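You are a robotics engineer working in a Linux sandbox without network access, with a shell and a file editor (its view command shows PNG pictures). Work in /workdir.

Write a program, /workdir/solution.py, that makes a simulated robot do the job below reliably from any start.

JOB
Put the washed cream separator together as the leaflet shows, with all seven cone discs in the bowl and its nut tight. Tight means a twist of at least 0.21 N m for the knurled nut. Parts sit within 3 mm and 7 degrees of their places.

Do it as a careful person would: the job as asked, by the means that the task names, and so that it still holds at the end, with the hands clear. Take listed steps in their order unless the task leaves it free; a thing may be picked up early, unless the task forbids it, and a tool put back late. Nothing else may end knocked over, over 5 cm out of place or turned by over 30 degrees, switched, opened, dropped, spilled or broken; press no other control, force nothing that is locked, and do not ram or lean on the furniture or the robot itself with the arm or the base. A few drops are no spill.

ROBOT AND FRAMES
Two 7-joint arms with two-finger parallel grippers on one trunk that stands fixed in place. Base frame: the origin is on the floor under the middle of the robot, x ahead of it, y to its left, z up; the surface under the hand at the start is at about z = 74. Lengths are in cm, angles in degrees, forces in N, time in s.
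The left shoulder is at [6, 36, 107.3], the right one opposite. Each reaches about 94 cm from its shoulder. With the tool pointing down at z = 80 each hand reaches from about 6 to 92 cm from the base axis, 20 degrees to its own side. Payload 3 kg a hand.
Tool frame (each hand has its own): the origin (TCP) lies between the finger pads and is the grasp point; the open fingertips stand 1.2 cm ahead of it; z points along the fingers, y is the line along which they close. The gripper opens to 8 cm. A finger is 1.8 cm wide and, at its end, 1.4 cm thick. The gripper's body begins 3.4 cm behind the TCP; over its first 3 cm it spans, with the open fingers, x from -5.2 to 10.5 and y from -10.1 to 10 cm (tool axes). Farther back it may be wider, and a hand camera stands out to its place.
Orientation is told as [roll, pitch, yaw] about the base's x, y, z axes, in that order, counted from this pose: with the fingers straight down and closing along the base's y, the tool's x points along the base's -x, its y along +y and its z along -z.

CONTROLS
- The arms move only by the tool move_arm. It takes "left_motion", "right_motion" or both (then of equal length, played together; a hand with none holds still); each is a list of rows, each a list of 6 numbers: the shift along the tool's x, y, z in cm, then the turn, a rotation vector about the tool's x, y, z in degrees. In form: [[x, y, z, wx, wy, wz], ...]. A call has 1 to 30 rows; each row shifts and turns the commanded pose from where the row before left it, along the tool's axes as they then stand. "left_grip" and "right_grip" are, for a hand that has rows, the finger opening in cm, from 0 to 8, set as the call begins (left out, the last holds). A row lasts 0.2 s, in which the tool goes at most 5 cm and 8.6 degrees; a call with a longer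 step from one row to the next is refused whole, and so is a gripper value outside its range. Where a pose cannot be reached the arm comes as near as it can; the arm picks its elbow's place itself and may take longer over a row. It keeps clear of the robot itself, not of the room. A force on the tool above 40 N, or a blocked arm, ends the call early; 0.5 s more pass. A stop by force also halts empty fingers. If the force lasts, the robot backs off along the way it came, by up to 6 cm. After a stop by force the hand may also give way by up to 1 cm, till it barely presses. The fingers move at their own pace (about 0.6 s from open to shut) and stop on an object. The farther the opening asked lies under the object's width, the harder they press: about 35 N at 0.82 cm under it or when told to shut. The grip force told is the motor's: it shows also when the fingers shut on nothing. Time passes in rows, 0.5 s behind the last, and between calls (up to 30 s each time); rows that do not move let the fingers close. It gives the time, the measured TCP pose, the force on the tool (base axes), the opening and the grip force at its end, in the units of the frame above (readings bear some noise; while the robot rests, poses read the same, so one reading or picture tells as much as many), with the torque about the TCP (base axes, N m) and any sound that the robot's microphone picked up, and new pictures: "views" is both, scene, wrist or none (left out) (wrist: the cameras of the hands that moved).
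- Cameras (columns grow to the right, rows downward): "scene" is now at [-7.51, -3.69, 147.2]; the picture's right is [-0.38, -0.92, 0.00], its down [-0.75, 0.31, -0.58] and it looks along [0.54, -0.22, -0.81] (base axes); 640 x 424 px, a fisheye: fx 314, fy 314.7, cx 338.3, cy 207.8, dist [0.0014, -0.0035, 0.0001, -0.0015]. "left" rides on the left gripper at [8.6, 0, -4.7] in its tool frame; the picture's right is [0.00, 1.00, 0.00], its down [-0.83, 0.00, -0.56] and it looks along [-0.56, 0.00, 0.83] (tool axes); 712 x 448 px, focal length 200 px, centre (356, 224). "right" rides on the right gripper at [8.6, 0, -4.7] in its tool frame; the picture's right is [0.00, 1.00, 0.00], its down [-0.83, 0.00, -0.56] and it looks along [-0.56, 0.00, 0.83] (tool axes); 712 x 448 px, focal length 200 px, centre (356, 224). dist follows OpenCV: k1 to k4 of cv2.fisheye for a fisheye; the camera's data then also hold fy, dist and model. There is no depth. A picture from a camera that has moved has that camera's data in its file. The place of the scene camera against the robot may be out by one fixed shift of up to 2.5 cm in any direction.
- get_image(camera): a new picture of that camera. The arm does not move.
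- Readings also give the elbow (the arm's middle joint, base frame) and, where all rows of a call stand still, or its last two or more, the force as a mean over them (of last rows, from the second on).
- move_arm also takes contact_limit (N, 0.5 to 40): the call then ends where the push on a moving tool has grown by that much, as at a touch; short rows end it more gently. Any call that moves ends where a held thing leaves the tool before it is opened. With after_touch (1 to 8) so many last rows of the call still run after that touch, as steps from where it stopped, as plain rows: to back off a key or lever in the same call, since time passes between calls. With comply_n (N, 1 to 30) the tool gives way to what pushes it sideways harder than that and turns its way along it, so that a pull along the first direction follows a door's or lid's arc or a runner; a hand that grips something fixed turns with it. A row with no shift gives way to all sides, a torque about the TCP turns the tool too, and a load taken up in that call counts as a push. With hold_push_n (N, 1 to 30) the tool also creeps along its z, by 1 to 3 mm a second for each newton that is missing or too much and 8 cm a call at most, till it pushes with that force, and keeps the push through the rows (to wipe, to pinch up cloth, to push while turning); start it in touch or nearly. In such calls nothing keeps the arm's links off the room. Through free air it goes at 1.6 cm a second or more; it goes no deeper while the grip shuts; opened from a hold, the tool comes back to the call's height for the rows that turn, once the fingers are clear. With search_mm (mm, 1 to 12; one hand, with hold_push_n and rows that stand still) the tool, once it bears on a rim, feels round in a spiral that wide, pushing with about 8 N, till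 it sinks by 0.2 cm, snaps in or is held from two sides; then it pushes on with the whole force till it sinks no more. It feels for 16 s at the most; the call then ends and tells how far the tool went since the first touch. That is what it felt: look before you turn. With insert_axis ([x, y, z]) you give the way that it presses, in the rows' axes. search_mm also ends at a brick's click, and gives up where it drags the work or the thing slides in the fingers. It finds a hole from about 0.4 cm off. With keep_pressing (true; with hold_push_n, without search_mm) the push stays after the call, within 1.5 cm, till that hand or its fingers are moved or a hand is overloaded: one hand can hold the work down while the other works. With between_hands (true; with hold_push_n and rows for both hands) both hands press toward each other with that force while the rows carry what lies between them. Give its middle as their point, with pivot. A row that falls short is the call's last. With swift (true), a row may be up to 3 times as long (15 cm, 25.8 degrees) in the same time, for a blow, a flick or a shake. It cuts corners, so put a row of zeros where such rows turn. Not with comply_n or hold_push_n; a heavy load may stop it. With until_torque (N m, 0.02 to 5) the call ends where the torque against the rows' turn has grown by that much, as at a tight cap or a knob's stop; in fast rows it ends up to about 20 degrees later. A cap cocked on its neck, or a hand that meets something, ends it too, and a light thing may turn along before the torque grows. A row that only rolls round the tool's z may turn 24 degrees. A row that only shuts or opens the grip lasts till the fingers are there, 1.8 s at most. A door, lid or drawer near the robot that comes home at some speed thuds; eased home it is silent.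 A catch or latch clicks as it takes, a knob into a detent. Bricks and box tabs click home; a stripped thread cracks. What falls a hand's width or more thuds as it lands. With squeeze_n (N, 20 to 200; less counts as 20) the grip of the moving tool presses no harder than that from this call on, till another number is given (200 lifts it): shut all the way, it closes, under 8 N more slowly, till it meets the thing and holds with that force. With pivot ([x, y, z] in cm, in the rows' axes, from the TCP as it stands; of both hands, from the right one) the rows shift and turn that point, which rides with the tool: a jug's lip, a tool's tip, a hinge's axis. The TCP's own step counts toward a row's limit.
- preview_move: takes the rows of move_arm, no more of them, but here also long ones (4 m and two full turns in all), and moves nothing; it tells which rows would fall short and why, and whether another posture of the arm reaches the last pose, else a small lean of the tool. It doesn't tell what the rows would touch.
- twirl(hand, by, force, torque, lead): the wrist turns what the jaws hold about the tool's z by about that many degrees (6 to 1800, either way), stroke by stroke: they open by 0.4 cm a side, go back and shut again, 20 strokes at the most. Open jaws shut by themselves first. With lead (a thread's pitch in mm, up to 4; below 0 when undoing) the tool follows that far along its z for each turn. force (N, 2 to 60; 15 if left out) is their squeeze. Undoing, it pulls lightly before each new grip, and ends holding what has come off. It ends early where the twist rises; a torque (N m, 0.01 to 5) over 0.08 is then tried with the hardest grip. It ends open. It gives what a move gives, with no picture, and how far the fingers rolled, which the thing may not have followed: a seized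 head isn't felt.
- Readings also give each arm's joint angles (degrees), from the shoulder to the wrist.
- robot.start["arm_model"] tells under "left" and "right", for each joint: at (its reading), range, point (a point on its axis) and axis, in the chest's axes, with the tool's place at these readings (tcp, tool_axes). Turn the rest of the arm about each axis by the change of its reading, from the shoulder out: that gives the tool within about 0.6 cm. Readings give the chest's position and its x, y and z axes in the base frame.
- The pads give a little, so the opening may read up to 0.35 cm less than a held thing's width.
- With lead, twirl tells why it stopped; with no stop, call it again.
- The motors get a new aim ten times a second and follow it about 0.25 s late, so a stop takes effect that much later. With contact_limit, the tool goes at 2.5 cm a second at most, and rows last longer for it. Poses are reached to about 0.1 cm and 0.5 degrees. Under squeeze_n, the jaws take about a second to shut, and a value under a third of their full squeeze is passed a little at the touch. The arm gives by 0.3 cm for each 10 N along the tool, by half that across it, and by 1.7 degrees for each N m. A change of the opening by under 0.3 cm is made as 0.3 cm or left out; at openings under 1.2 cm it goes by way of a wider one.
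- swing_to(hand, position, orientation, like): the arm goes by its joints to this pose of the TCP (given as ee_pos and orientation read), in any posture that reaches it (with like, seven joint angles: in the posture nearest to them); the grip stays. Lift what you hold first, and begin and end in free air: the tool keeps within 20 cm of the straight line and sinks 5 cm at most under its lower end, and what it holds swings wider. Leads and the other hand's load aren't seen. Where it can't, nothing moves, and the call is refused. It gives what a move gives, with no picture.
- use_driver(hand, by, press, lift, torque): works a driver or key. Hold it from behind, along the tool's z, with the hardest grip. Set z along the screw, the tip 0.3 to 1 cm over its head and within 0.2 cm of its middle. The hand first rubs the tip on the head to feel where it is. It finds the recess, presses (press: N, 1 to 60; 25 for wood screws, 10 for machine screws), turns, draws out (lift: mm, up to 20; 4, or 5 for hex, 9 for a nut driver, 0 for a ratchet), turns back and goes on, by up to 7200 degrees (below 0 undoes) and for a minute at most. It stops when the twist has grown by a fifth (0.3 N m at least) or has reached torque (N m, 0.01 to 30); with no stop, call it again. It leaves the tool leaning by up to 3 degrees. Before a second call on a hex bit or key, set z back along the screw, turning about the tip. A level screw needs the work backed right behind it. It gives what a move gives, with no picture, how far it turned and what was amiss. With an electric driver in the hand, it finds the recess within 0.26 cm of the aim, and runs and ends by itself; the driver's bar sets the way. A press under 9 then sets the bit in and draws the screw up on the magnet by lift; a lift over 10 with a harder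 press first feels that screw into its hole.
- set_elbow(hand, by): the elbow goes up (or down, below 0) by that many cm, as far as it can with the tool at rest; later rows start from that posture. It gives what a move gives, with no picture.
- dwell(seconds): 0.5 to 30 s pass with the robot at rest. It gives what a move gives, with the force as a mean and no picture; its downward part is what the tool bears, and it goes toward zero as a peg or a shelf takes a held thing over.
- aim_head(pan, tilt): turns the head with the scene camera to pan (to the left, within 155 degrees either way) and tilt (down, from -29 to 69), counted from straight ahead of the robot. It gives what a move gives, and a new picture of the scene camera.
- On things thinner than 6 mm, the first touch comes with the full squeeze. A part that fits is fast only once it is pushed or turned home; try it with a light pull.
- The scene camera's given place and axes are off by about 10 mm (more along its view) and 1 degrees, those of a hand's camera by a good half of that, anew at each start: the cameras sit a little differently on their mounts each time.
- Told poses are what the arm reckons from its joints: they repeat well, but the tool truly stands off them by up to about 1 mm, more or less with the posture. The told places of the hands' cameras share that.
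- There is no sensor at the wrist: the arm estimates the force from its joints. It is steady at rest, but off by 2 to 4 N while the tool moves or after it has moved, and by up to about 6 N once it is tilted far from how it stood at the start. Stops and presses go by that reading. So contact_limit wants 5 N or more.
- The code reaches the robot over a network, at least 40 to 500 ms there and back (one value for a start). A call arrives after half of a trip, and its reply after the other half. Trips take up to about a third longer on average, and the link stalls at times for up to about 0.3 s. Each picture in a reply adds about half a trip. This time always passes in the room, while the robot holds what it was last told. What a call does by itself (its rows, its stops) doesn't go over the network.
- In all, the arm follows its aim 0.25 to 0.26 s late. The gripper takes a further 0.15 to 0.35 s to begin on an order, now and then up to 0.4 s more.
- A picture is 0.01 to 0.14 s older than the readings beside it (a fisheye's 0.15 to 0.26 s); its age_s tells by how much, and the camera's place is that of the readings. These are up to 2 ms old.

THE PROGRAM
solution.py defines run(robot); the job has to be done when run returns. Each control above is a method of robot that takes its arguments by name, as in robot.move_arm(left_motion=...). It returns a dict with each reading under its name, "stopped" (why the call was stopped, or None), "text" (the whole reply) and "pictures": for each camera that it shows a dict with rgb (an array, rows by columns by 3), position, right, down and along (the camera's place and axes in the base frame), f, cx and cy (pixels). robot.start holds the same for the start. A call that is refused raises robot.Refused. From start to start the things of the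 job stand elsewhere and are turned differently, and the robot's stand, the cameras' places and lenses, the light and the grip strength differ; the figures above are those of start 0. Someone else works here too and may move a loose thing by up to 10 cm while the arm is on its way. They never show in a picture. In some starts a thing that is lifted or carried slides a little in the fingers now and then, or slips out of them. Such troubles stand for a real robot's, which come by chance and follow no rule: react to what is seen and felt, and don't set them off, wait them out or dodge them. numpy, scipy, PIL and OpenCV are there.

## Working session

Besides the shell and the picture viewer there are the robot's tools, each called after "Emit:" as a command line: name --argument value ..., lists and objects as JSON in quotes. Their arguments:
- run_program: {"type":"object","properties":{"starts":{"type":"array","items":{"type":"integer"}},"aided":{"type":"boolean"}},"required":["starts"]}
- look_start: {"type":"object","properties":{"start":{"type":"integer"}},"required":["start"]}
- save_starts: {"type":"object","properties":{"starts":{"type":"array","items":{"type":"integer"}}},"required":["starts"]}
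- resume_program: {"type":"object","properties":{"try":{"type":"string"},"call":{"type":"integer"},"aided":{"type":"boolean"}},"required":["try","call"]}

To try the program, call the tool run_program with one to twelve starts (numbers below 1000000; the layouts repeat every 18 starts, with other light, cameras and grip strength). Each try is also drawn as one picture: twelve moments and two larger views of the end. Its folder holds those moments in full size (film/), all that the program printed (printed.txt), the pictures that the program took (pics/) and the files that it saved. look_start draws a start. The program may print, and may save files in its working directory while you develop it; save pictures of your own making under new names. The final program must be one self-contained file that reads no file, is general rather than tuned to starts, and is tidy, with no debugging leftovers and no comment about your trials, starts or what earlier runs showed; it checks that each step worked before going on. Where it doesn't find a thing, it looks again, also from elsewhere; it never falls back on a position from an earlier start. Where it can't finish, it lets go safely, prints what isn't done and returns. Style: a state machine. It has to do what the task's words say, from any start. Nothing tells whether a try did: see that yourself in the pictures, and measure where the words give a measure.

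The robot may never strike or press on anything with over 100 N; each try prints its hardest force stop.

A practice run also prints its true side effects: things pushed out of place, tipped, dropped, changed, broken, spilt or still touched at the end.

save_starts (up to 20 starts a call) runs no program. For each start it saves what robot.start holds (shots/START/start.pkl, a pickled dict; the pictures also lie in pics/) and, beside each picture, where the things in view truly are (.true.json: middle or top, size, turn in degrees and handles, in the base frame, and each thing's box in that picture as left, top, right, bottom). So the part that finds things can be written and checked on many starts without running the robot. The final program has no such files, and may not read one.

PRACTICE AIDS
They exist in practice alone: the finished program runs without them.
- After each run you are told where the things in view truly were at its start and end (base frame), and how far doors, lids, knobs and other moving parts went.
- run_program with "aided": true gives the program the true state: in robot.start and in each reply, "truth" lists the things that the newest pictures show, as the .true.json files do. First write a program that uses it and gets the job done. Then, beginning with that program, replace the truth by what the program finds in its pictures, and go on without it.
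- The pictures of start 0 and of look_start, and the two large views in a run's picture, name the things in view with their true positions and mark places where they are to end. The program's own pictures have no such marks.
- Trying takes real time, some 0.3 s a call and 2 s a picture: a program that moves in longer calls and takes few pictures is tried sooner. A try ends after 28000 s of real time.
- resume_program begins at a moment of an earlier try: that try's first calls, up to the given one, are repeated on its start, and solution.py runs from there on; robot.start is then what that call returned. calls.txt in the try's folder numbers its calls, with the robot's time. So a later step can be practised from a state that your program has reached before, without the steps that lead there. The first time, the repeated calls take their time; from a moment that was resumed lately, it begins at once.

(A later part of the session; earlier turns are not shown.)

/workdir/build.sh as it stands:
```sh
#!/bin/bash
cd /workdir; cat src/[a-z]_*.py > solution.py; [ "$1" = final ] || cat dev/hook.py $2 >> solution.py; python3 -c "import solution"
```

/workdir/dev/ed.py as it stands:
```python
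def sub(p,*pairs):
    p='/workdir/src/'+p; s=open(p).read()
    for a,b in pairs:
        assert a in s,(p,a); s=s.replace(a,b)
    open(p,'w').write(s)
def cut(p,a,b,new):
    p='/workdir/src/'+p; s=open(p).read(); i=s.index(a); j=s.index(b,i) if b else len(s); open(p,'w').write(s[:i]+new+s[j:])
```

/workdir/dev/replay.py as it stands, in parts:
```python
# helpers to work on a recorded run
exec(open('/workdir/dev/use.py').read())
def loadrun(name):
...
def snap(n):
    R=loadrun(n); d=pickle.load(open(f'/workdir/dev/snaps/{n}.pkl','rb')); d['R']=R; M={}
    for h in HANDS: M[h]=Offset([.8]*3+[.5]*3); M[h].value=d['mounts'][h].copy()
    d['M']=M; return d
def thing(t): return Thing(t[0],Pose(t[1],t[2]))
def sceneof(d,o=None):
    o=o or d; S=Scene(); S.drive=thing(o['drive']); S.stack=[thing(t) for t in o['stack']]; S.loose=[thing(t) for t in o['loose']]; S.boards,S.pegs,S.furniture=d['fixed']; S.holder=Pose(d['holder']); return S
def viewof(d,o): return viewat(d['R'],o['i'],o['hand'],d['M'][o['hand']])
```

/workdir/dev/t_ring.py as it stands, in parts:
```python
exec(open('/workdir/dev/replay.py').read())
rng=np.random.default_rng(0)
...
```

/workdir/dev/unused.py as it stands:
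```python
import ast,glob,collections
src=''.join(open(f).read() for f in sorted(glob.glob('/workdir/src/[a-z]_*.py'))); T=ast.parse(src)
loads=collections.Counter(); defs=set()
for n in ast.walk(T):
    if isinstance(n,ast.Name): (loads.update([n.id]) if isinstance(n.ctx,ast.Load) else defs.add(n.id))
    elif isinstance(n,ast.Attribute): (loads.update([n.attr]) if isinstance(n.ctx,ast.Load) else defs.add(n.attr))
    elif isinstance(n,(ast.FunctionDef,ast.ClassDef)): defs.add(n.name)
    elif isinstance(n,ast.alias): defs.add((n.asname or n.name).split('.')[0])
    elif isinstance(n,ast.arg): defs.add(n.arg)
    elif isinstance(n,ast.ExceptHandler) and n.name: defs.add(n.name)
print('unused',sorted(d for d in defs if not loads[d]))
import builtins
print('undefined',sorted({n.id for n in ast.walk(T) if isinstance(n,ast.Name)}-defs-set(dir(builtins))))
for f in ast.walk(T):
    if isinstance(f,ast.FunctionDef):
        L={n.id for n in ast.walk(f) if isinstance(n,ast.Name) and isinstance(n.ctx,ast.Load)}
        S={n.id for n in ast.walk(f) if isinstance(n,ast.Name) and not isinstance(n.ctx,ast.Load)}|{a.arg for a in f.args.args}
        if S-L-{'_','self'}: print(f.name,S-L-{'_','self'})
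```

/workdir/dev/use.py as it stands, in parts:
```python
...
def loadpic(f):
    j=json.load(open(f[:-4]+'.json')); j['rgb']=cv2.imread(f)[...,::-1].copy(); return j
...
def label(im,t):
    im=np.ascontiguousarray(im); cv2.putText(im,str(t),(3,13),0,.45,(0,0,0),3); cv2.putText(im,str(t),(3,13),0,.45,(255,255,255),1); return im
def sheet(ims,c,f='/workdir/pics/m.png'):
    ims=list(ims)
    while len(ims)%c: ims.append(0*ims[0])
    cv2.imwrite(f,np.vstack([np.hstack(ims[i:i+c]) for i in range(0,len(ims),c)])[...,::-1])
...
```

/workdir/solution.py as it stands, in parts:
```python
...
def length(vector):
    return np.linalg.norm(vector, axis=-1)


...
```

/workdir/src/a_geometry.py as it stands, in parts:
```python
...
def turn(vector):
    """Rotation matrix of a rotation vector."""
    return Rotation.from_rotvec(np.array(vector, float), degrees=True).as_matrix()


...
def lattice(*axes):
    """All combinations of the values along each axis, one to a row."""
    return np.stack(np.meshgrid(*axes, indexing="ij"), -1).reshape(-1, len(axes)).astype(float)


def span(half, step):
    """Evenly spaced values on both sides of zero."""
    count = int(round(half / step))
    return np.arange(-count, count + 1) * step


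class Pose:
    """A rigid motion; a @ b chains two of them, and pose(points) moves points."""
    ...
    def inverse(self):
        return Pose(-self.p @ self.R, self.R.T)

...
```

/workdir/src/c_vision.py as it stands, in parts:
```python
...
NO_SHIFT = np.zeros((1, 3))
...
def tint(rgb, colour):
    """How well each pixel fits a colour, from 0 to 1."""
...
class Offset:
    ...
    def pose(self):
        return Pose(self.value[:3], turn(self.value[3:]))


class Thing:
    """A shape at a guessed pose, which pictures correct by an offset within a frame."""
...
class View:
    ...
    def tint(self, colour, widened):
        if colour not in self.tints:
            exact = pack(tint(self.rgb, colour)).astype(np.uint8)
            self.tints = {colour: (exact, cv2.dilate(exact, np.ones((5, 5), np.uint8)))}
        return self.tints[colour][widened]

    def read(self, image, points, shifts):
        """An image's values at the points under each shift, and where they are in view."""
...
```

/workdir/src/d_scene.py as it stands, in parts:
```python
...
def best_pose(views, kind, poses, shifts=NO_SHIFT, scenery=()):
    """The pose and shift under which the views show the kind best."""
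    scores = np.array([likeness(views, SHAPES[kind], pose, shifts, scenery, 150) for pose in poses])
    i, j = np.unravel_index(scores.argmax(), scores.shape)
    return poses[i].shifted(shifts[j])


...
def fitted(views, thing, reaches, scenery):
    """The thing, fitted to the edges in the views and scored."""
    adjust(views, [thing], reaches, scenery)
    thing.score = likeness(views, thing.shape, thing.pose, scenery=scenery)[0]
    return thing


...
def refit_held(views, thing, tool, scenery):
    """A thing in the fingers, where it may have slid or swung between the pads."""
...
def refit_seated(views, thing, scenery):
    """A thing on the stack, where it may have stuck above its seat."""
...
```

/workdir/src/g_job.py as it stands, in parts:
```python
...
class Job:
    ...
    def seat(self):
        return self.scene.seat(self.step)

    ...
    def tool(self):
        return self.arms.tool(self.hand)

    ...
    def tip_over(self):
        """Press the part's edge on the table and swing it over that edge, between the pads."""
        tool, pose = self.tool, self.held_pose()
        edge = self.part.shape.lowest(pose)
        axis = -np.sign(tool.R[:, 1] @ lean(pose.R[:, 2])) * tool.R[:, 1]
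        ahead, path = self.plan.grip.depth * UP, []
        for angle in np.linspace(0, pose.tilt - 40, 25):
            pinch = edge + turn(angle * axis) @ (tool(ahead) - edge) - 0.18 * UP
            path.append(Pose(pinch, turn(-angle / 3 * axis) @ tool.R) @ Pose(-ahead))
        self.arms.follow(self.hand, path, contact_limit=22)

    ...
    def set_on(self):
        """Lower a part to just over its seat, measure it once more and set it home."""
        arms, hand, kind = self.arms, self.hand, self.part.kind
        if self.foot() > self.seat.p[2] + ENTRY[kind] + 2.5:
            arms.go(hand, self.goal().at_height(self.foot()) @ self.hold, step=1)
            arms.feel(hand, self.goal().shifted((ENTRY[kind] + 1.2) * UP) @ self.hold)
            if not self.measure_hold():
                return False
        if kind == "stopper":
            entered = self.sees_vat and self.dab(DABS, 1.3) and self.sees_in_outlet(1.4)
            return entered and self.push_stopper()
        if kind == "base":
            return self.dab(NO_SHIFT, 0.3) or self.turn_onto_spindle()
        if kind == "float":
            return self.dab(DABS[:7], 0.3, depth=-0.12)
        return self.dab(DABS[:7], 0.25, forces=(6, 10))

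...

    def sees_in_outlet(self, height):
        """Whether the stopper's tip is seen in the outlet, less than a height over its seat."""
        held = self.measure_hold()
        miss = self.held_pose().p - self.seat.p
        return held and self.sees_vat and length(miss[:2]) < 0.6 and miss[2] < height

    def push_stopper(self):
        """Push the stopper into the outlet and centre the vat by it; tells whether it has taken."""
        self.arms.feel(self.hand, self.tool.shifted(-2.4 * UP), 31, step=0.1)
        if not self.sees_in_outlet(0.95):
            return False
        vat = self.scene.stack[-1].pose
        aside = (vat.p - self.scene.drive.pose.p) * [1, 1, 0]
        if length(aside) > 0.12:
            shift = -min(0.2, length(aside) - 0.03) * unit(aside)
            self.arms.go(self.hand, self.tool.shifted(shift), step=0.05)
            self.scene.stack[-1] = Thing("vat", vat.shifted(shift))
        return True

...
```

```bash
cd /workdir && export OMP_NUM_THREADS=1; cat > dev/t_up.py <<'E'
exec(open('/workdir/dev/replay.py').read())
for n in '038_start107 038_start105 038_start103 038_start108 035_start92 035_start95 035_start96 038_start102'.split():
    d=snap(n); R=d['R']
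    for o in d['views']:
        if o['part'][0]=='stopper' and o['holding'] and R[o['i']-1][1].get('contact_limit')==31:
            S=sceneof(d,o); v=viewof(d,o); t=thing(o['part']); tool=Pose(*o['tool']); sc=[S.drive]+S.stack; seat=S.seat(17)
            print(n,o['i'],'as held',t.pose.p-seat.p)
            up=lattice([0],[0],np.arange(0.2,1.2,0.08))
            swung=[tool @ Pose(R=turn([0, pitch, 0])) @ tool.inverse() @ t.pose for pitch in span(24, 3)]
            for name,poses,sh in (('same',[t.pose],NO_SHIFT),('up',[t.pose],up),('swung',swung,NO_SHIFT)):
                f=fitted([v],Thing('stopper',best_pose([v],'stopper',poses,sh,sc),(0.1, 0.1, 0.04, 1, 2, 1),tool),(4,3,2,1.5),sc)
                print('    ',name,'%.2f'%f.score,f.pose.p-seat.p,'tilt %.1f'%f.pose.tilt)
            f=refit_held([v],t,tool,sc); print('     now %.2f'%f.score,f.pose.p-seat.p,'tilt %.1f'%f.pose.tilt)
            f=refit_seated([v],Thing('stopper',seat),sc); print('     seated %.2f'%f.score,f.pose.p-seat.p,'tilt %.1f'%f.pose.tilt)
E
python3 dev/t_up.py
```

```text
038_start107 336 as held [ 0.13 -0.12 -0.17]
     same 0.39 [ 0.13 -0.12 -0.13] tilt 0.1
     up 0.41 [ 0.16 -0.16  0.04] tilt 1.7
     swung 0.36 [-0.32  0.23 -0.12] tilt 4.6
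     now 0.39 [ 0.13 -0.12 -0.13] tilt 0.1
     seated 0.43 [-0.   0.   0.1] tilt 1.0
038_start107 344 as held [ 0.29 -0.17 -0.36]
     same 0.00 [ 0.28 -0.18 -0.36] tilt 1.3
     up 0.31 [ 0.3  -0.21  0.51] tilt 1.0
     swung 0.17 [ 1.09 -0.87 -0.31] tilt 10.5
     now 0.43 [ 0.35 -0.3   0.41] tilt 1.5
     seated 0.39 [-0.    0.    0.72] tilt 0.8
038_start107 395 as held [-0.04  0.13 -0.01]
     same 0.43 [-0.11  0.19  0.05] tilt 1.0
     up 0.44 [-0.16  0.24  0.15] tilt 0.5
     swung 0.43 [-0.11  0.19  0.05] tilt 1.0
     now 0.43 [-0.11  0.19  0.05] tilt 1.0
     seated 0.27 [ 0.    0.   -0.27] tilt 1.5
038_start105 391 as held [ 0.37  0.13 -0.45]
     same 0.27 [ 0.34  0.2  -0.45] tilt 0.5
     up 0.46 [ 0.19  0.11 -0.24] tilt 0.9
     swung 0.27 [ 0.34  0.2  -0.45] tilt 0.5
     now 0.52 [0.02 0.06 0.03] tilt 0.7
     seated 0.51 [-0.    0.    0.04] tilt 0.8
038_start103 329 as held [ 0.2   0.06 -0.23]
     same 0.33 [ 0.2   0.07 -0.22] tilt 0.4
     up 0.47 [ 0.14  0.05 -0.01] tilt 0.4
     swung 0.33 [ 0.2   0.07 -0.22] tilt 0.4
     now 0.51 [-0.06 -0.04  0.15] tilt 0.5
     seated 0.50 [0.   0.   0.14] tilt 0.2
038_start108 419 as held [ 0.14 -0.19  0.07]
     same 0.52 [ 0.1  -0.24  0.08] tilt 0.9
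     up 0.40 [-0.05 -0.14  0.26] tilt 0.6
     swung 0.52 [ 0.1  -0.24  0.08] tilt 0.9
     now 0.52 [ 0.1  -0.24  0.08] tilt 0.9
     seated 0.48 [-0.01 -0.01  0.2 ] tilt 2.0
035_start92 336 as held [ 0.19 -0.24  0.69]
     same 0.27 [ 0.29 -0.28  0.7 ] tilt 1.8
     up 0.42 [ 0.23 -0.24  1.07] tilt 1.3
     swung 0.33 [ 0.51 -0.39  0.71] tilt 3.9
     now 0.46 [ 0.62 -0.6   1.24] tilt 6.7
     seated 0.21 [ 0.   -0.01  1.3 ] tilt 0.3
035_start92 344 as held [0.03 0.18 0.15]
     same 0.59 [-0.07  0.22  0.15] tilt 0.3
     up 0.36 [-0.17  0.28  0.35] tilt 1.4
     swung 0.59 [-0.15  0.26  0.15] tilt 1.1
     now 0.59 [-0.07  0.22  0.15] tilt 0.3
     seated 0.17 [ 0.    0.   -0.31] tilt 0.7
035_start95 359 as held [ 0.21 -0.19 -0.47]
     same 0.21 [ 0.23 -0.22 -0.47] tilt 1.2
     up 0.50 [ 0.03 -0.13 -0.02] tilt 0.5
     swung 0.26 [ 0.47 -0.35 -0.45] tilt 3.6
     now 0.53 [-0.5   0.18  0.14] tilt 4.6
     seated 0.48 [-0.01 -0.01  0.09] tilt 0.7
035_start96 350 as held [ 0.28 -0.2   0.04]
     same 0.41 [ 0.29 -0.19  0.07] tilt 0.6
     up 0.44 [ 0.19 -0.13  0.17] tilt 1.0
     swung 0.50 [-0.1   0.02  0.06] tilt 3.0
     now 0.50 [-0.1   0.02  0.06] tilt 3.0
     seated 0.45 [-0.   -0.    0.18] tilt 0.4
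038_start102 359 as held [ 0.1  -0.14  0.03]
     same 0.48 [-0.05 -0.03  0.02] tilt 0.8
     up 0.31 [-0.06 -0.05  0.19] tilt 0.5
     swung 0.49 [-0.17  0.07  0.02] tilt 2.3
     now 0.48 [-0.05 -0.03  0.02] tilt 0.8
     seated 0.47 [-0.01 -0.    0.1 ] tilt 0.7
```

```bash
cd /workdir && export OMP_NUM_THREADS=1; python3 - <<'E'
exec(open('dev/ed.py').read())
sub('g_job.py',('''self.sees_in_outlet(1.4)''','''self.sees_in_outlet(0.6, 1.4)'''),
('''self.sees_in_outlet(0.95)''','''self.sees_in_outlet(1.1, 0.95)'''),
('''    def sees_in_outlet(self, height):
        """Whether the stopper's tip is seen in the outlet, less than a height over its seat."""''',
'''    def sees_in_outlet(self, aside, height):
        """Whether the stopper's tip is seen no farther than this beside and over its seat."""'''),
('''length(miss[:2]) < 0.6 and miss[2] < height''','''length(miss[:2]) < aside and miss[2] < height'''))
E
python3 dev/unused.py; awk 'length>100' src/*.py; grep -oh "'heard': '[^']*'" runs/0*/log.txt | sort | uniq -c; mkdir -p dev/old/src039 && cp src/*.py dev/old/src039/; ./build.sh final; wc -l solution.py; grep -n "print\|open(\|pickle\|truth" solution.py; grep -n "^ *#" solution.py | grep -v -- "-----"; md5sum solution.py
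```

```text
unused ['_', '__call__', '__init__', '__matmul__']
undefined []
     51 'heard': 'thud'
      1 'heard': 'thud, thud'
      1 'heard': 'thud, thud, thud, thud'
2184 solution.py
1281:                footprint = balls_of(Thing(self.kind, pose)) * [1, 1, 0, 1] + [0, 0, TABLE, 0]
1282:                if clearance(footprint, self.everything).min() > 1:
2168:            print(f"The separator is put together, {nut}.")
2180:        print(f"Stopped: {reason}. Not done: {left}.")
307:# The leaflet's steps, each with the height over the table at which the part's foot is set.
1043:# Balls (x, y, z, radius) that cover the hand, in the tool's frame.
1052:# How a part is held: the point between the pads (radius, height), how far ahead of the TCP
1053:# it lies, the lowest height of the fingertips, and the openings before, during and after.
1409:# Tours of the cameras over the table: the near and the far line, and a shift to the left.
1595:# How far above its seat a part begins to go onto what carries it.
1599:# Level shifts, in the tool's axes, by which a part feels for its seat.
d642431fcb610d5975f36f85133c2437  solution.py
```

Emit:
run_program --starts '[112,113,114,115,116,117,118,119,120,121]'

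```text
start 112: the program ran to its end; ended at 765 s after 327 calls; force stops 0; side effects: none; picture: runs/039_start112/film.png
truly, at the start (base frame, cm): bowl base middle [89.2, 16.4, 78.6], turned 88.0 degrees; rubber ring middle [78.7, 11.3, 76.1], turned -93.0 degrees; cone disc middle [63.3, 27.2, 77.0], turned -86.0 degrees; cone disc middle [63.8, 20.0, 77.0], turned -86.0 degrees; cone disc middle [64.3, 12.8, 77.0], turned -86.0 degrees; cone disc middle [64.8, 5.7, 77.0], turned -86.0 degrees; cone disc middle [55.7, 26.7, 77.0], turned -86.0 degrees; cone disc middle [56.2, 19.5, 77.0], turned -86.0 degrees; cone disc middle [56.7, 12.3, 77.0], turned -86.0 degrees; necked disc middle [57.2, 5.2, 77.4], turned -86.0 degrees; bowl hood middle [81.7, 30.7, 77.0], turned 152.0 degrees; milk spout middle [75.4, -25.4, 76.8], turned -92.0 degrees; cream spout middle [59.9, -33.1, 76.2], turned -71.0 degrees; float chamber middle [62.2, -60.7, 75.7], turned -135.0 degrees; float middle [78.0, -12.8, 74.8], turned 82.0 degrees; milk vat middle [83.7, -48.0, 77.1], turned 178.0 degrees
truly, at the end (base frame, cm): milk spout middle [64.3, -10.3, 82.7], turned 135.0 degrees; cream spout middle [64.4, -13.8, 87.1], turned -135.0 degrees; float chamber middle [66.1, -12.0, 90.3], turned -131.0 degrees; milk vat middle [66.0, -12.0, 94.4], turned -99.0 degrees; vat stopper middle [66.1, -12.0, 96.0], turned -115.0 degrees
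The separator is put together, and its nut is tight.

start 113: the program ran to its end; ended at 756 s after 338 calls; force stops 0; side effects: none; picture: runs/039_start113/film.png
truly, at the start (base frame, cm): bowl base middle [83.5, 7.4, 78.6], turned -4.0 degrees; rubber ring middle [74.2, 21.7, 76.1], turned -89.0 degrees; cone disc middle [61.6, 33.2, 77.0], turned -87.0 degrees; cone disc middle [62.0, 26.1, 77.0], turned -87.0 degrees; cone disc middle [62.4, 18.9, 77.0], turned -87.0 degrees; cone disc middle [62.8, 11.7, 77.0], turned -87.0 degrees; cone disc middle [54.0, 32.8, 77.0], turned -87.0 degrees; cone disc middle [54.4, 25.6, 77.0], turned -87.0 degrees; cone disc middle [54.8, 18.4, 77.0], turned -87.0 degrees; necked disc middle [55.2, 11.3, 77.4], turned -87.0 degrees; bowl hood middle [83.0, 41.9, 77.0], turned -72.0 degrees; milk spout middle [77.5, -13.3, 76.8], turned -107.0 degrees; cream spout middle [59.2, -26.1, 76.2], turned 81.0 degrees; float chamber middle [55.9, -42.9, 75.7], turned 74.0 degrees; float middle [47.8, -25.7, 74.8], turned 161.0 degrees; milk vat middle [75.0, -34.8, 77.1], turned -3.0 degrees
truly, at the end (base frame, cm): milk spout middle [64.3, -0.2, 82.7], turned 135.0 degrees; cream spout middle [64.4, -3.8, 87.1], turned -135.0 degrees; float chamber middle [66.2, -2.0, 90.3], turned 36.0 degrees; milk vat middle [66.1, -2.0, 94.4], turned 26.0 degrees; vat stopper middle [66.1, -2.1, 96.0], turned -112.0 degrees
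The separator is put together, and its nut is tight.

start 114: the program ran to its end; ended at 784 s after 354 calls; force stops 0; side effects: none; picture: runs/039_start114/film.png
truly, at the start (base frame, cm): bowl base middle [87.8, 4.2, 78.6], turned -47.0 degrees; rubber ring middle [81.1, 28.7, 76.1], turned -91.0 degrees; cone disc middle [66.3, 37.5, 77.0], turned -80.0 degrees; cone disc middle [67.5, 30.5, 77.0], turned -80.0 degrees; cone disc middle [68.8, 23.4, 77.0], turned -80.0 degrees; cone disc middle [70.1, 16.3, 77.0], turned -80.0 degrees; cone disc middle [58.8, 36.2, 77.0], turned -80.0 degrees; cone disc middle [60.1, 29.1, 77.0], turned -80.0 degrees; cone disc middle [61.3, 22.0, 77.0], turned -80.0 degrees; necked disc middle [62.6, 14.9, 77.4], turned -80.0 degrees; bowl hood middle [90.9, 52.9, 77.0], turned 61.0 degrees; milk spout middle [77.8, -13.6, 76.8], turned -142.0 degrees; cream spout middle [59.4, -4.0, 76.2], turned 91.0 degrees; float chamber middle [64.6, -41.0, 75.7], turned -178.0 degrees; float middle [59.5, -22.2, 74.8], turned -152.0 degrees; milk vat middle [84.2, -36.0, 77.1], turned 100.0 degrees
truly, at the end (base frame, cm): milk spout middle [69.3, 4.7, 82.7], turned 135.0 degrees; cream spout middle [69.3, 1.3, 87.1], turned -135.0 degrees; float chamber middle [71.0, 3.1, 90.3], turned 122.0 degrees; milk vat middle [71.1, 3.1, 94.4], turned 140.0 degrees; vat stopper middle [71.1, 3.1, 96.0], turned -120.0 degrees
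The separator is put together, and its nut is tight.

start 115: the program ran to its end; ended at 828 s after 338 calls; force stops 0; side effects: none; picture: runs/039_start115/film.png
truly, at the start (base frame, cm): bowl base middle [80.1, -9.1, 78.6], turned -82.0 degrees; rubber ring middle [76.3, 20.0, 76.1], turned -96.0 degrees; cone disc middle [65.1, 30.8, 77.0], turned -92.0 degrees; cone disc middle [64.8, 23.6, 77.0], turned -92.0 degrees; cone disc middle [64.5, 16.4, 77.0], turned -92.0 degrees; cone disc middle [64.2, 9.2, 77.0], turned -92.0 degrees; cone disc middle [57.5, 31.1, 77.0], turned -92.0 degrees; cone disc middle [57.2, 23.9, 77.0], turned -92.0 degrees; cone disc middle [56.9, 16.7, 77.0], turned -92.0 degrees; necked disc middle [56.6, 9.5, 77.4], turned -92.0 degrees; bowl hood middle [73.1, 42.2, 77.0], turned -158.0 degrees; milk spout middle [75.9, -22.3, 76.8], turned 168.0 degrees; cream spout middle [52.5, -20.6, 76.2], turned -156.0 degrees; float chamber middle [56.6, -50.8, 75.7], turned 160.0 degrees; float middle [52.2, -7.1, 74.8], turned -9.0 degrees; milk vat middle [77.1, -43.8, 77.1], turned -86.0 degrees
truly, at the end (base frame, cm): milk spout middle [64.3, -5.3, 82.7], turned 135.0 degrees; cream spout middle [64.4, -8.8, 87.1], turned -135.0 degrees; float chamber middle [66.1, -7.0, 90.3], turned 136.0 degrees; milk vat middle [66.1, -6.9, 94.4], turned -52.0 degrees; vat stopper middle [66.2, -7.0, 96.0], turned -125.0 degrees
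The separator is put together, and its nut is tight.

start 116: the program ran to its end; ended at 830 s after 347 calls; force stops 0; side effects: none; picture: runs/039_start116/film.png
truly, at the start (base frame, cm): bowl base middle [89.7, 26.2, 78.6], turned 70.0 degrees; rubber ring middle [77.3, 22.7, 76.1], turned -106.0 degrees; cone disc middle [62.3, 36.6, 77.0], turned -92.0 degrees; cone disc middle [62.1, 29.4, 77.0], turned -92.0 degrees; cone disc middle [61.8, 22.2, 77.0], turned -92.0 degrees; cone disc middle [61.6, 15.0, 77.0], turned -92.0 degrees; cone disc middle [54.8, 36.9, 77.0], turned -92.0 degrees; cone disc middle [54.5, 29.7, 77.0], turned -92.0 degrees; cone disc middle [54.2, 22.5, 77.0], turned -92.0 degrees; necked disc middle [54.0, 15.3, 77.4], turned -92.0 degrees; bowl hood middle [87.5, 1.6, 77.0], turned -84.0 degrees; milk spout middle [75.9, -16.6, 76.8], turned 95.0 degrees; cream spout middle [58.4, -16.5, 76.2], turned -76.0 degrees; float chamber middle [61.1, -38.5, 75.7], turned -9.0 degrees; float middle [61.0, -2.4, 74.8], turned -133.0 degrees; milk vat middle [93.9, -36.2, 77.1], turned 162.0 degrees
truly, at the end (base frame, cm): milk spout middle [69.3, -0.3, 82.7], turned 136.0 degrees; cream spout middle [69.3, -3.7, 87.1], turned -133.0 degrees; float chamber middle [71.0, -2.0, 90.3], turned -61.0 degrees; milk vat middle [70.9, -2.0, 94.4], turned 129.0 degrees; vat stopper middle [71.0, -2.1, 96.0], turned -128.0 degrees
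The separator is put together, and its nut is tight.

start 117: the program ran to its end; ended at 838 s after 352 calls; force stops 0; side effects: none; picture: runs/039_start117/film.png
truly, at the start (base frame, cm): bowl base middle [81.3, -21.2, 78.6], turned -37.0 degrees; rubber ring middle [80.3, -1.8, 76.1], turned -55.0 degrees; cone disc middle [56.2, 23.3, 77.0], turned -79.0 degrees; cone disc middle [57.6, 16.2, 77.0], turned -79.0 degrees; cone disc middle [58.9, 9.1, 77.0], turned -79.0 degrees; cone disc middle [60.3, 2.1, 77.0], turned -79.0 degrees; cone disc middle [48.7, 21.8, 77.0], turned -79.0 degrees; cone disc middle [50.1, 14.7, 77.0], turned -79.0 degrees; cone disc middle [51.5, 7.7, 77.0], turned -79.0 degrees; necked disc middle [52.8, 0.6, 77.4], turned -79.0 degrees; bowl hood middle [83.1, 22.2, 77.0], turned 96.0 degrees; milk spout middle [69.4, -36.1, 76.8], turned 91.0 degrees; cream spout middle [52.8, -34.5, 76.2], turned -48.0 degrees; float chamber middle [61.8, -58.8, 75.7], turned -145.0 degrees; float middle [57.2, -13.8, 74.8], turned 5.0 degrees; milk vat middle [85.7, -45.7, 77.1], turned -16.0 degrees
truly, at the end (base frame, cm): bowl base middle [66.0, -17.0, 84.6], turned -4.0 degrees; rubber ring middle [66.0, -17.0, 81.6], turned -54.0 degrees; bowl hood middle [66.1, -17.0, 84.9], turned 38.0 degrees; milk spout middle [64.3, -15.2, 82.7], turned 135.0 degrees; cream spout middle [64.4, -18.7, 87.1], turned -135.0 degrees; float chamber middle [66.1, -17.0, 90.3], turned -147.0 degrees; milk vat middle [66.1, -17.0, 94.4], turned -67.0 degrees; vat stopper middle [66.1, -17.0, 96.0], turned 6.0 degrees; draining board middle [54.5, 11.9, 76.2], turned -79.0 degrees
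The separator is put together, and its nut is tight.

start 118: the program ran to its end; ended at 815 s after 367 calls; force stops 0; side effects: none; picture: runs/039_start118/film.png
truly, at the start (base frame, cm): bowl base middle [66.6, -8.2, 78.6], turned -89.0 degrees; rubber ring middle [62.3, 18.6, 76.1], turned -95.0 degrees; cone disc middle [46.1, 29.2, 77.0], turned -90.0 degrees; cone disc middle [46.1, 22.0, 77.0], turned -90.0 degrees; cone disc middle [46.0, 14.8, 77.0], turned -90.0 degrees; cone disc middle [46.0, 7.6, 77.0], turned -90.0 degrees; cone disc middle [38.5, 29.3, 77.0], turned -90.0 degrees; cone disc middle [38.5, 22.1, 77.0], turned -90.0 degrees; cone disc middle [38.4, 14.9, 77.0], turned -90.0 degrees; necked disc middle [38.4, 7.7, 77.4], turned -90.0 degrees; bowl hood middle [50.5, 38.7, 77.0], turned 66.0 degrees; milk spout middle [66.1, -27.3, 76.8], turned -70.0 degrees; cream spout middle [45.3, -28.2, 76.2], turned -116.0 degrees; float chamber middle [34.7, -45.5, 75.7], turned -4.0 degrees; float middle [38.5, -11.1, 74.8], turned 87.0 degrees; milk vat middle [52.9, -49.1, 77.1], turned 152.0 degrees
truly, at the end (base frame, cm): milk spout middle [49.2, -5.2, 82.7], turned 136.0 degrees; cream spout middle [49.2, -8.7, 87.1], turned -134.0 degrees; float chamber middle [51.0, -7.0, 90.3], turned 28.0 degrees; milk vat middle [51.0, -7.0, 94.4], turned 123.0 degrees; vat stopper middle [51.0, -7.1, 96.0], turned -133.0 degrees; draining board middle [42.2, 18.4, 76.2], turned -90.0 degrees
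The separator is put together, and its nut is tight.

start 119: the program ran to its end; ended at 805 s after 348 calls; force stops 0; side effects: none; picture: runs/039_start119/film.png
truly, at the start (base frame, cm): bowl base middle [74.5, 10.5, 78.7], turned -148.0 degrees; rubber ring middle [74.7, 23.8, 76.1], turned -95.0 degrees; cone disc middle [61.7, 41.9, 77.0], turned -98.0 degrees; cone disc middle [60.7, 34.7, 77.0], turned -98.0 degrees; cone disc middle [59.8, 27.6, 77.0], turned -98.0 degrees; cone disc middle [58.8, 20.5, 77.0], turned -98.0 degrees; cone disc middle [54.2, 42.9, 77.0], turned -98.0 degrees; cone disc middle [53.2, 35.8, 77.0], turned -98.0 degrees; cone disc middle [52.2, 28.6, 77.0], turned -98.0 degrees; necked disc middle [51.2, 21.5, 77.4], turned -98.0 degrees; bowl hood middle [82.5, 41.9, 77.0], turned 151.0 degrees; milk spout middle [83.4, -5.0, 76.8], turned 85.0 degrees; cream spout middle [62.7, -19.2, 76.2], turned -144.0 degrees; float chamber middle [52.7, -44.0, 75.7], turned 124.0 degrees; float middle [53.8, 1.8, 74.8], turned 15.0 degrees; milk vat middle [74.7, -45.2, 77.1], turned -168.0 degrees
truly, at the end (base frame, cm): milk spout middle [64.3, 4.8, 82.7], turned 135.0 degrees; cream spout middle [64.4, 1.3, 87.1], turned -135.0 degrees; float chamber middle [66.1, 3.0, 90.3], turned 110.0 degrees; milk vat middle [66.1, 3.1, 94.4], turned -117.0 degrees; vat stopper middle [66.1, 3.0, 96.0], turned -116.0 degrees; draining board middle [56.5, 31.7, 76.2], turned -98.0 degrees
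The separator is put together, and its nut is tight.

start 120: the program ran to its end; ended at 802 s after 325 calls; force stops 0; side effects: none; picture: runs/039_start120/film.png
truly, at the start (base frame, cm): bowl base middle [77.7, -7.2, 79.6], turned -24.0 degrees; rubber ring middle [75.5, 3.3, 76.1], turned -96.0 degrees; cone disc middle [55.5, 18.8, 77.0], turned -88.0 degrees; cone disc middle [55.8, 11.6, 77.0], turned -88.0 degrees; cone disc middle [56.0, 4.4, 77.0], turned -88.0 degrees; cone disc middle [56.3, -2.8, 77.0], turned -88.0 degrees; cone disc middle [47.9, 18.5, 77.0], turned -88.0 degrees; cone disc middle [48.2, 11.3, 77.0], turned -88.0 degrees; cone disc middle [48.4, 4.1, 77.0], turned -88.0 degrees; necked disc middle [48.7, -3.1, 77.4], turned -88.0 degrees; bowl hood middle [71.8, 20.9, 77.0], turned -173.0 degrees; milk spout middle [75.7, -28.8, 76.8], turned 100.0 degrees; cream spout middle [50.1, -41.5, 76.2], turned 127.0 degrees; float chamber middle [50.6, -64.6, 75.7], turned -6.0 degrees; float middle [44.3, -23.3, 74.8], turned -4.0 degrees; milk vat middle [81.5, -52.6, 77.1], turned -148.0 degrees
truly, at the end (base frame, cm): milk spout middle [59.2, -15.3, 82.7], turned 135.0 degrees; cream spout middle [59.3, -18.6, 87.1], turned -135.0 degrees; float chamber middle [61.0, -16.8, 90.3], turned -19.0 degrees; milk vat middle [60.9, -17.0, 94.4], turned -152.0 degrees; vat stopper middle [61.0, -17.1, 96.0], turned -119.0 degrees
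The separator is put together, and its nut is tight.

start 121: the program ran to its end; ended at 836 s after 340 calls; force stops 0; side effects: none; picture: runs/039_start121/film.png
truly, at the start (base frame, cm): bowl base middle [69.0, -6.3, 78.6], turned -28.0 degrees; rubber ring middle [59.2, 6.0, 76.1], turned -91.0 degrees; cone disc middle [49.3, 19.4, 77.0], turned -89.0 degrees; cone disc middle [49.5, 12.2, 77.0], turned -89.0 degrees; cone disc middle [49.6, 5.0, 77.0], turned -89.0 degrees; cone disc middle [49.8, -2.2, 77.0], turned -89.0 degrees; cone disc middle [41.7, 19.2, 77.0], turned -89.0 degrees; cone disc middle [41.9, 12.0, 77.0], turned -89.0 degrees; cone disc middle [42.0, 4.8, 77.0], turned -89.0 degrees; necked disc middle [42.2, -2.4, 77.4], turned -89.0 degrees; bowl hood middle [68.2, 19.9, 77.0], turned -77.0 degrees; milk spout middle [58.4, -26.4, 76.8], turned 81.0 degrees; cream spout middle [39.1, -44.9, 76.2], turned -178.0 degrees; float chamber middle [42.4, -59.7, 75.7], turned 118.0 degrees; float middle [41.3, -28.0, 74.8], turned -143.0 degrees; milk vat middle [61.6, -63.5, 77.1], turned -179.0 degrees
truly, at the end (base frame, cm): bowl base middle [51.0, -17.0, 84.6], turned -4.0 degrees; bowl hood middle [51.0, -17.0, 84.9], turned -124.0 degrees; milk spout middle [49.3, -15.2, 82.7], turned 135.0 degrees; cream spout middle [49.3, -18.8, 87.1], turned -135.0 degrees; float chamber middle [51.0, -17.0, 90.3], turned 140.0 degrees; float middle [50.9, -16.9, 90.5], turned -52.0 degrees; milk vat middle [50.9, -16.9, 94.4], turned -117.0 degrees; vat stopper middle [51.1, -16.9, 96.0], turned -113.0 degrees; knurled nut middle [51.0, -17.0, 88.6], turned -119.0 degrees; draining board middle [45.8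, 8.5, 76.2], turned -89.0 degrees
The separator is put together, and its nut is tight.
```

```bash
cd /workdir; ls runs/039_start112 runs/039_start112/film | tr '\n' ' '; ls runs/039_start112/pics | tail -8 | tr '\n' ' '; echo; sed -n '186,215p' runs/039_start112/calls.txt | cut -c1-200; cat runs/039_start112/pics/$(ls runs/039_start112/pics | grep json | tail -1) | tr -d ' \n' | cut -c1-600
```

```text
runs/039_start112: calls.txt film film.png pics printed.txt solution.py  runs/039_start112/film: 00_0s.png 01_29s.png 02_49s.png 03_103s.png 04_138s.png 05_177s.png 06_210s.png 07_265s.png 08_337s.png 09_509s.png 10_624s.png 11_765s.png 360_left.json 360_left.png 362_left.json 362_left.png 365_left.json 365_left.png 366_left.json 366_left.png 
186 361.6 s get_image
187 365.8 s move_arm
188 366.0 s preview_move
189 370.4 s move_arm
190 370.5 s get_image
191 373.2 s move_arm
192 375.0 s move_arm
193 376.7 s move_arm
194 380.1 s move_arm
195 380.5 s get_image
196 381.7 s move_arm
197 383.9 s move_arm
198 385.1 s move_arm
199 386.5 s move_arm
200 386.6 s get_image
201 386.9 s preview_move
202 388.5 s move_arm
203 389.7 s move_arm
204 391.2 s move_arm
205 445.2 s twirl
206 446.1 s move_arm
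207 509.5 s twirl
208 510.3 s move_arm
209 559.6 s twirl
210 560.6 s move_arm
211 561.8 s move_arm
212 563.4 s move_arm
213 564.6 s move_arm
214 566.0 s move_arm
215 567.3 s move_arm
{"position":[58.92,-6.6,107.62],"right":[0.6096,0.7925,0.0218],"down":[0.5905,-0.4723,0.6544],"along":[0.5289,-0.386,-0.7558],"f":199.8,"cx":356.0,"cy":224.0,"age_s":0.043}
```

View /workdir/runs/039_start118/film.png

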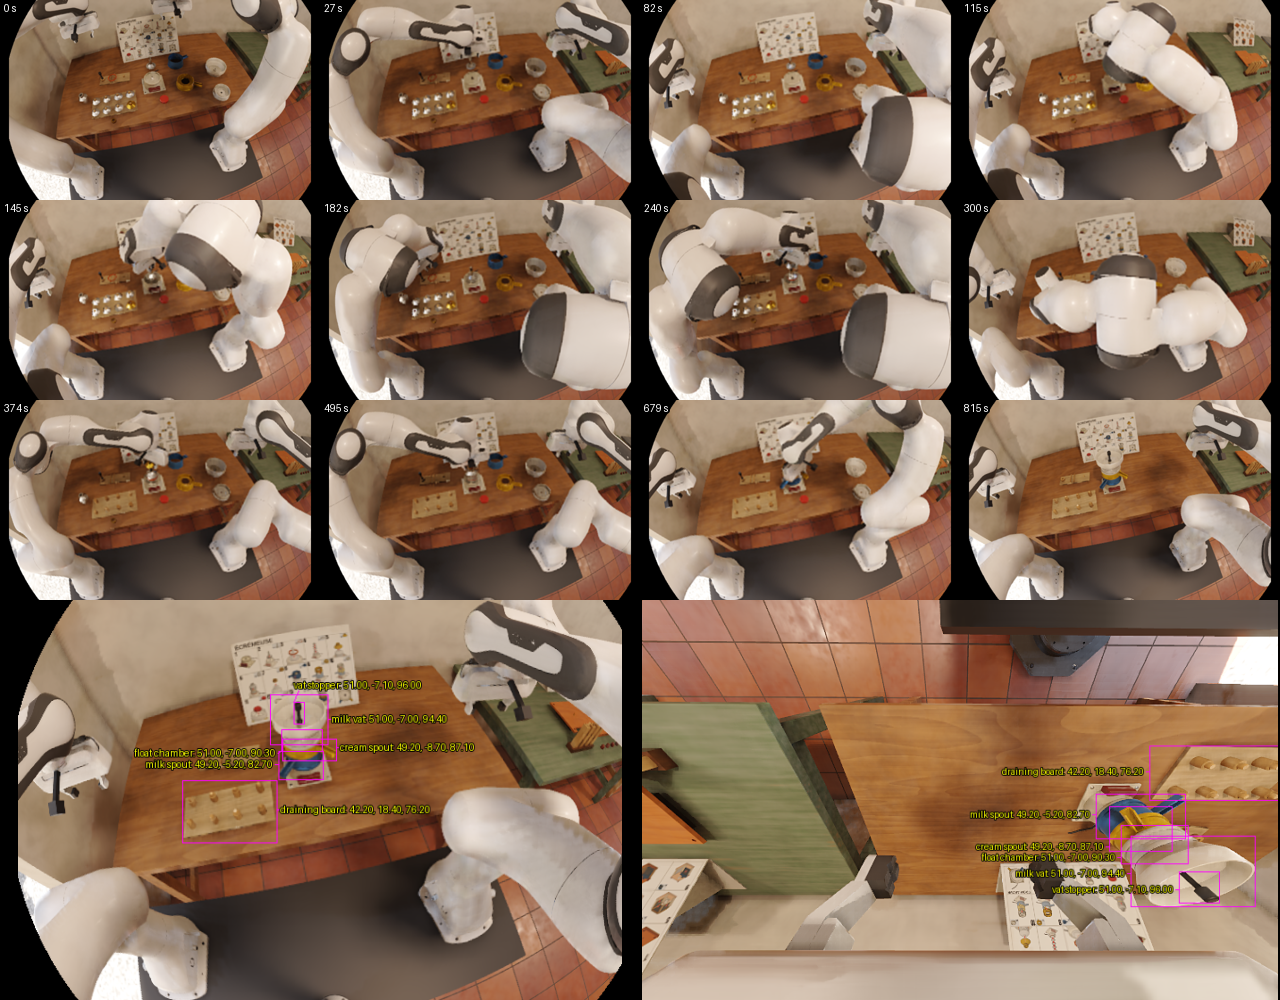

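```bash
cd /workdir && export OMP_NUM_THREADS=1; cat > dev/verify.py <<'E'
# verify.py batch start:x,y ... : close views of the hidden parts in runs of the final build
exec(open('/workdir/dev/use.py').read())
rows=[[],[],[],[]]; events=[]
for a in sys.argv[2:]:
    n,xy=a.split(':'); xy=[float(v) for v in xy.split(',')]; d=f'/workdir/runs/{sys.argv[1]}_start{n}'
    C=[l.split() for l in open(d+'/calls.txt') if l[0].isdigit()]; names=[c[3] for c in C]
    G=[i for i,c in enumerate(names) if c=='get_image']
    F=sorted([f for f in glob.glob(d+'/pics/*.png') if 'scene' not in f],key=lambda f:int(os.path.basename(f).split('_')[0]))[-len(G):]
    tw=[i for i,c in enumerate(names) if c=='twirl']
    def crop(f,z,r,size=150):
        p=loadpic(f); A=np.array([p['right'],p['down'],p['along']]); q=A@(np.r_[xy,z]-p['position'])
        if q[2]<5 or length(q)>27: return None
        u=p['f']*q[:2]/q[2]+[p['cx'],p['cy']]; s=size/(2*r*p['f']/q[2])
        if abs(u[0]-356)>60: return None
        return cv2.warpAffine(p['rgb'],np.array([[-s,0,size/2+s*u[0]],[0,-s,size/2+s*u[1]]]),(size,size),flags=cv2.INTER_CUBIC)
    def best(col,z,r,lo,hi):
        out=[]
        for g,f in zip(G,F):
            if lo<g<hi and 'preview_move' in names[g+1:g+3] and 'preview_move' not in names[g-3:g]:
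                im=crop(f,z,r)
                if im is not None: out.append((tint(im[30:-30,30:-30],col).mean(),g,im))
        return max(out,key=lambda o:o[0])[1:]
    g=next(g for g in G if g>tw[-1])
    for row,(g,im) in zip(rows,(best('orange',81.6,5,30,tw[0]-100),best('yellow',85.2,5,tw[0]-70,tw[0]-20),(g,crop(F[G.index(g)],87,5)),best('red',91,6,tw[-1],999))): row.append(label(im,f'{n} #{g+1}'))
    s=''.join(c[0] for c in names)
    import re
    for m in re.finditer(r'g(m*p+m+g){3,}',s):
        if m.start()>30:
            i=G.index(m.start()); print(n,'search from call',m.start()+1,'to',m.end(),m[0])
            events+=[label(cv2.resize(loadpic(F[j])['rgb'][::-1,::-1][:400,106:606],(300,240),interpolation=cv2.INTER_AREA),f'{n} #{G[j]+1}') for j in range(i-1,i+4)]
    print(n,'twirls',[round(float(C[i][1])-float(C[i-1][1])) for i in tw],'pictures',len(G))
sheet(sum(rows,[]),len(rows[0]))
if events: sheet(events,5,'/workdir/pics/e.png')
E
python3 dev/verify.py 039 112:66,-12 113:66,-2 114:71,3 115:66,-7 116:71,-2 117:66,-17 118:51,-7 119:66,3 120:61,-17 121:51,-17
```

```text
112 twirls [54, 63, 49] pictures 77
113 twirls [62, 52, 49] pictures 78
114 twirls [52, 61, 47] pictures 78
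115 twirls [62, 53, 47] pictures 76
116 twirls [52, 61, 49] pictures 80
117 twirls [64, 56, 51] pictures 80
118 search from call 36 to 58 gmpmgpmgpmgpmgpmgpmgpmg
118 twirls [54, 64, 48] pictures 85
119 twirls [52, 60, 47] pictures 77
120 twirls [61, 52, 48] pictures 76
121 twirls [62, 53, 49] pictures 79
```

View /workdir/pics/m.png

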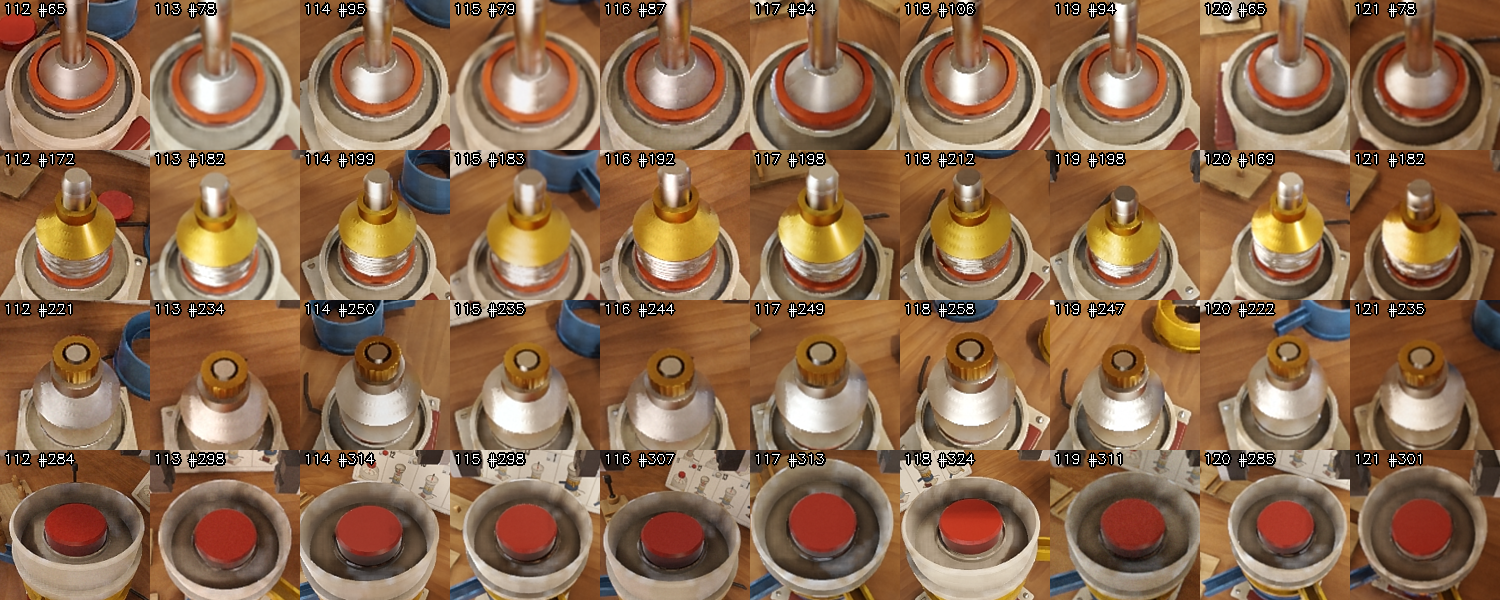

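```bash
cd /workdir && python3 - <<'E'
import cv2,glob,numpy as np
e=cv2.imread('pics/e.png'); ims=[]
for n in range(112,122):
    f=sorted(glob.glob(f'runs/039_start{n}/film/*.png'))[-1]; im=cv2.imread(f); h,w=im.shape[:2]
    im=cv2.resize(im[:int(h*.75),int(w*.17):int(w*.83)],(300,240),interpolation=cv2.INTER_AREA); cv2.putText(im,str(n),(3,14),0,.5,(255,255,255),2); ims.append(im)
cv2.imwrite('pics/e2.png',np.vstack([e,np.hstack(ims[:5]),np.hstack(ims[5:])]))
E
md5sum solution.py runs/039_start112/solution.py runs/039_start121/solution.py; grep -h "^  twist" runs/03[58]_*/log.txt | awk '{print $2}' | sort -n | tr '\n' ' '
```

```text
d642431fcb610d5975f36f85133c2437  solution.py
d642431fcb610d5975f36f85133c2437  runs/039_start112/solution.py
d642431fcb610d5975f36f85133c2437  runs/039_start121/solution.py
0.18 0.24 0.25 0.32 0.32 0.37 0.37 0.38 0.38 0.38 0.39 0.41 0.41 0.41 0.41 0.43 0.45 0.46 0.47 0.49 
```

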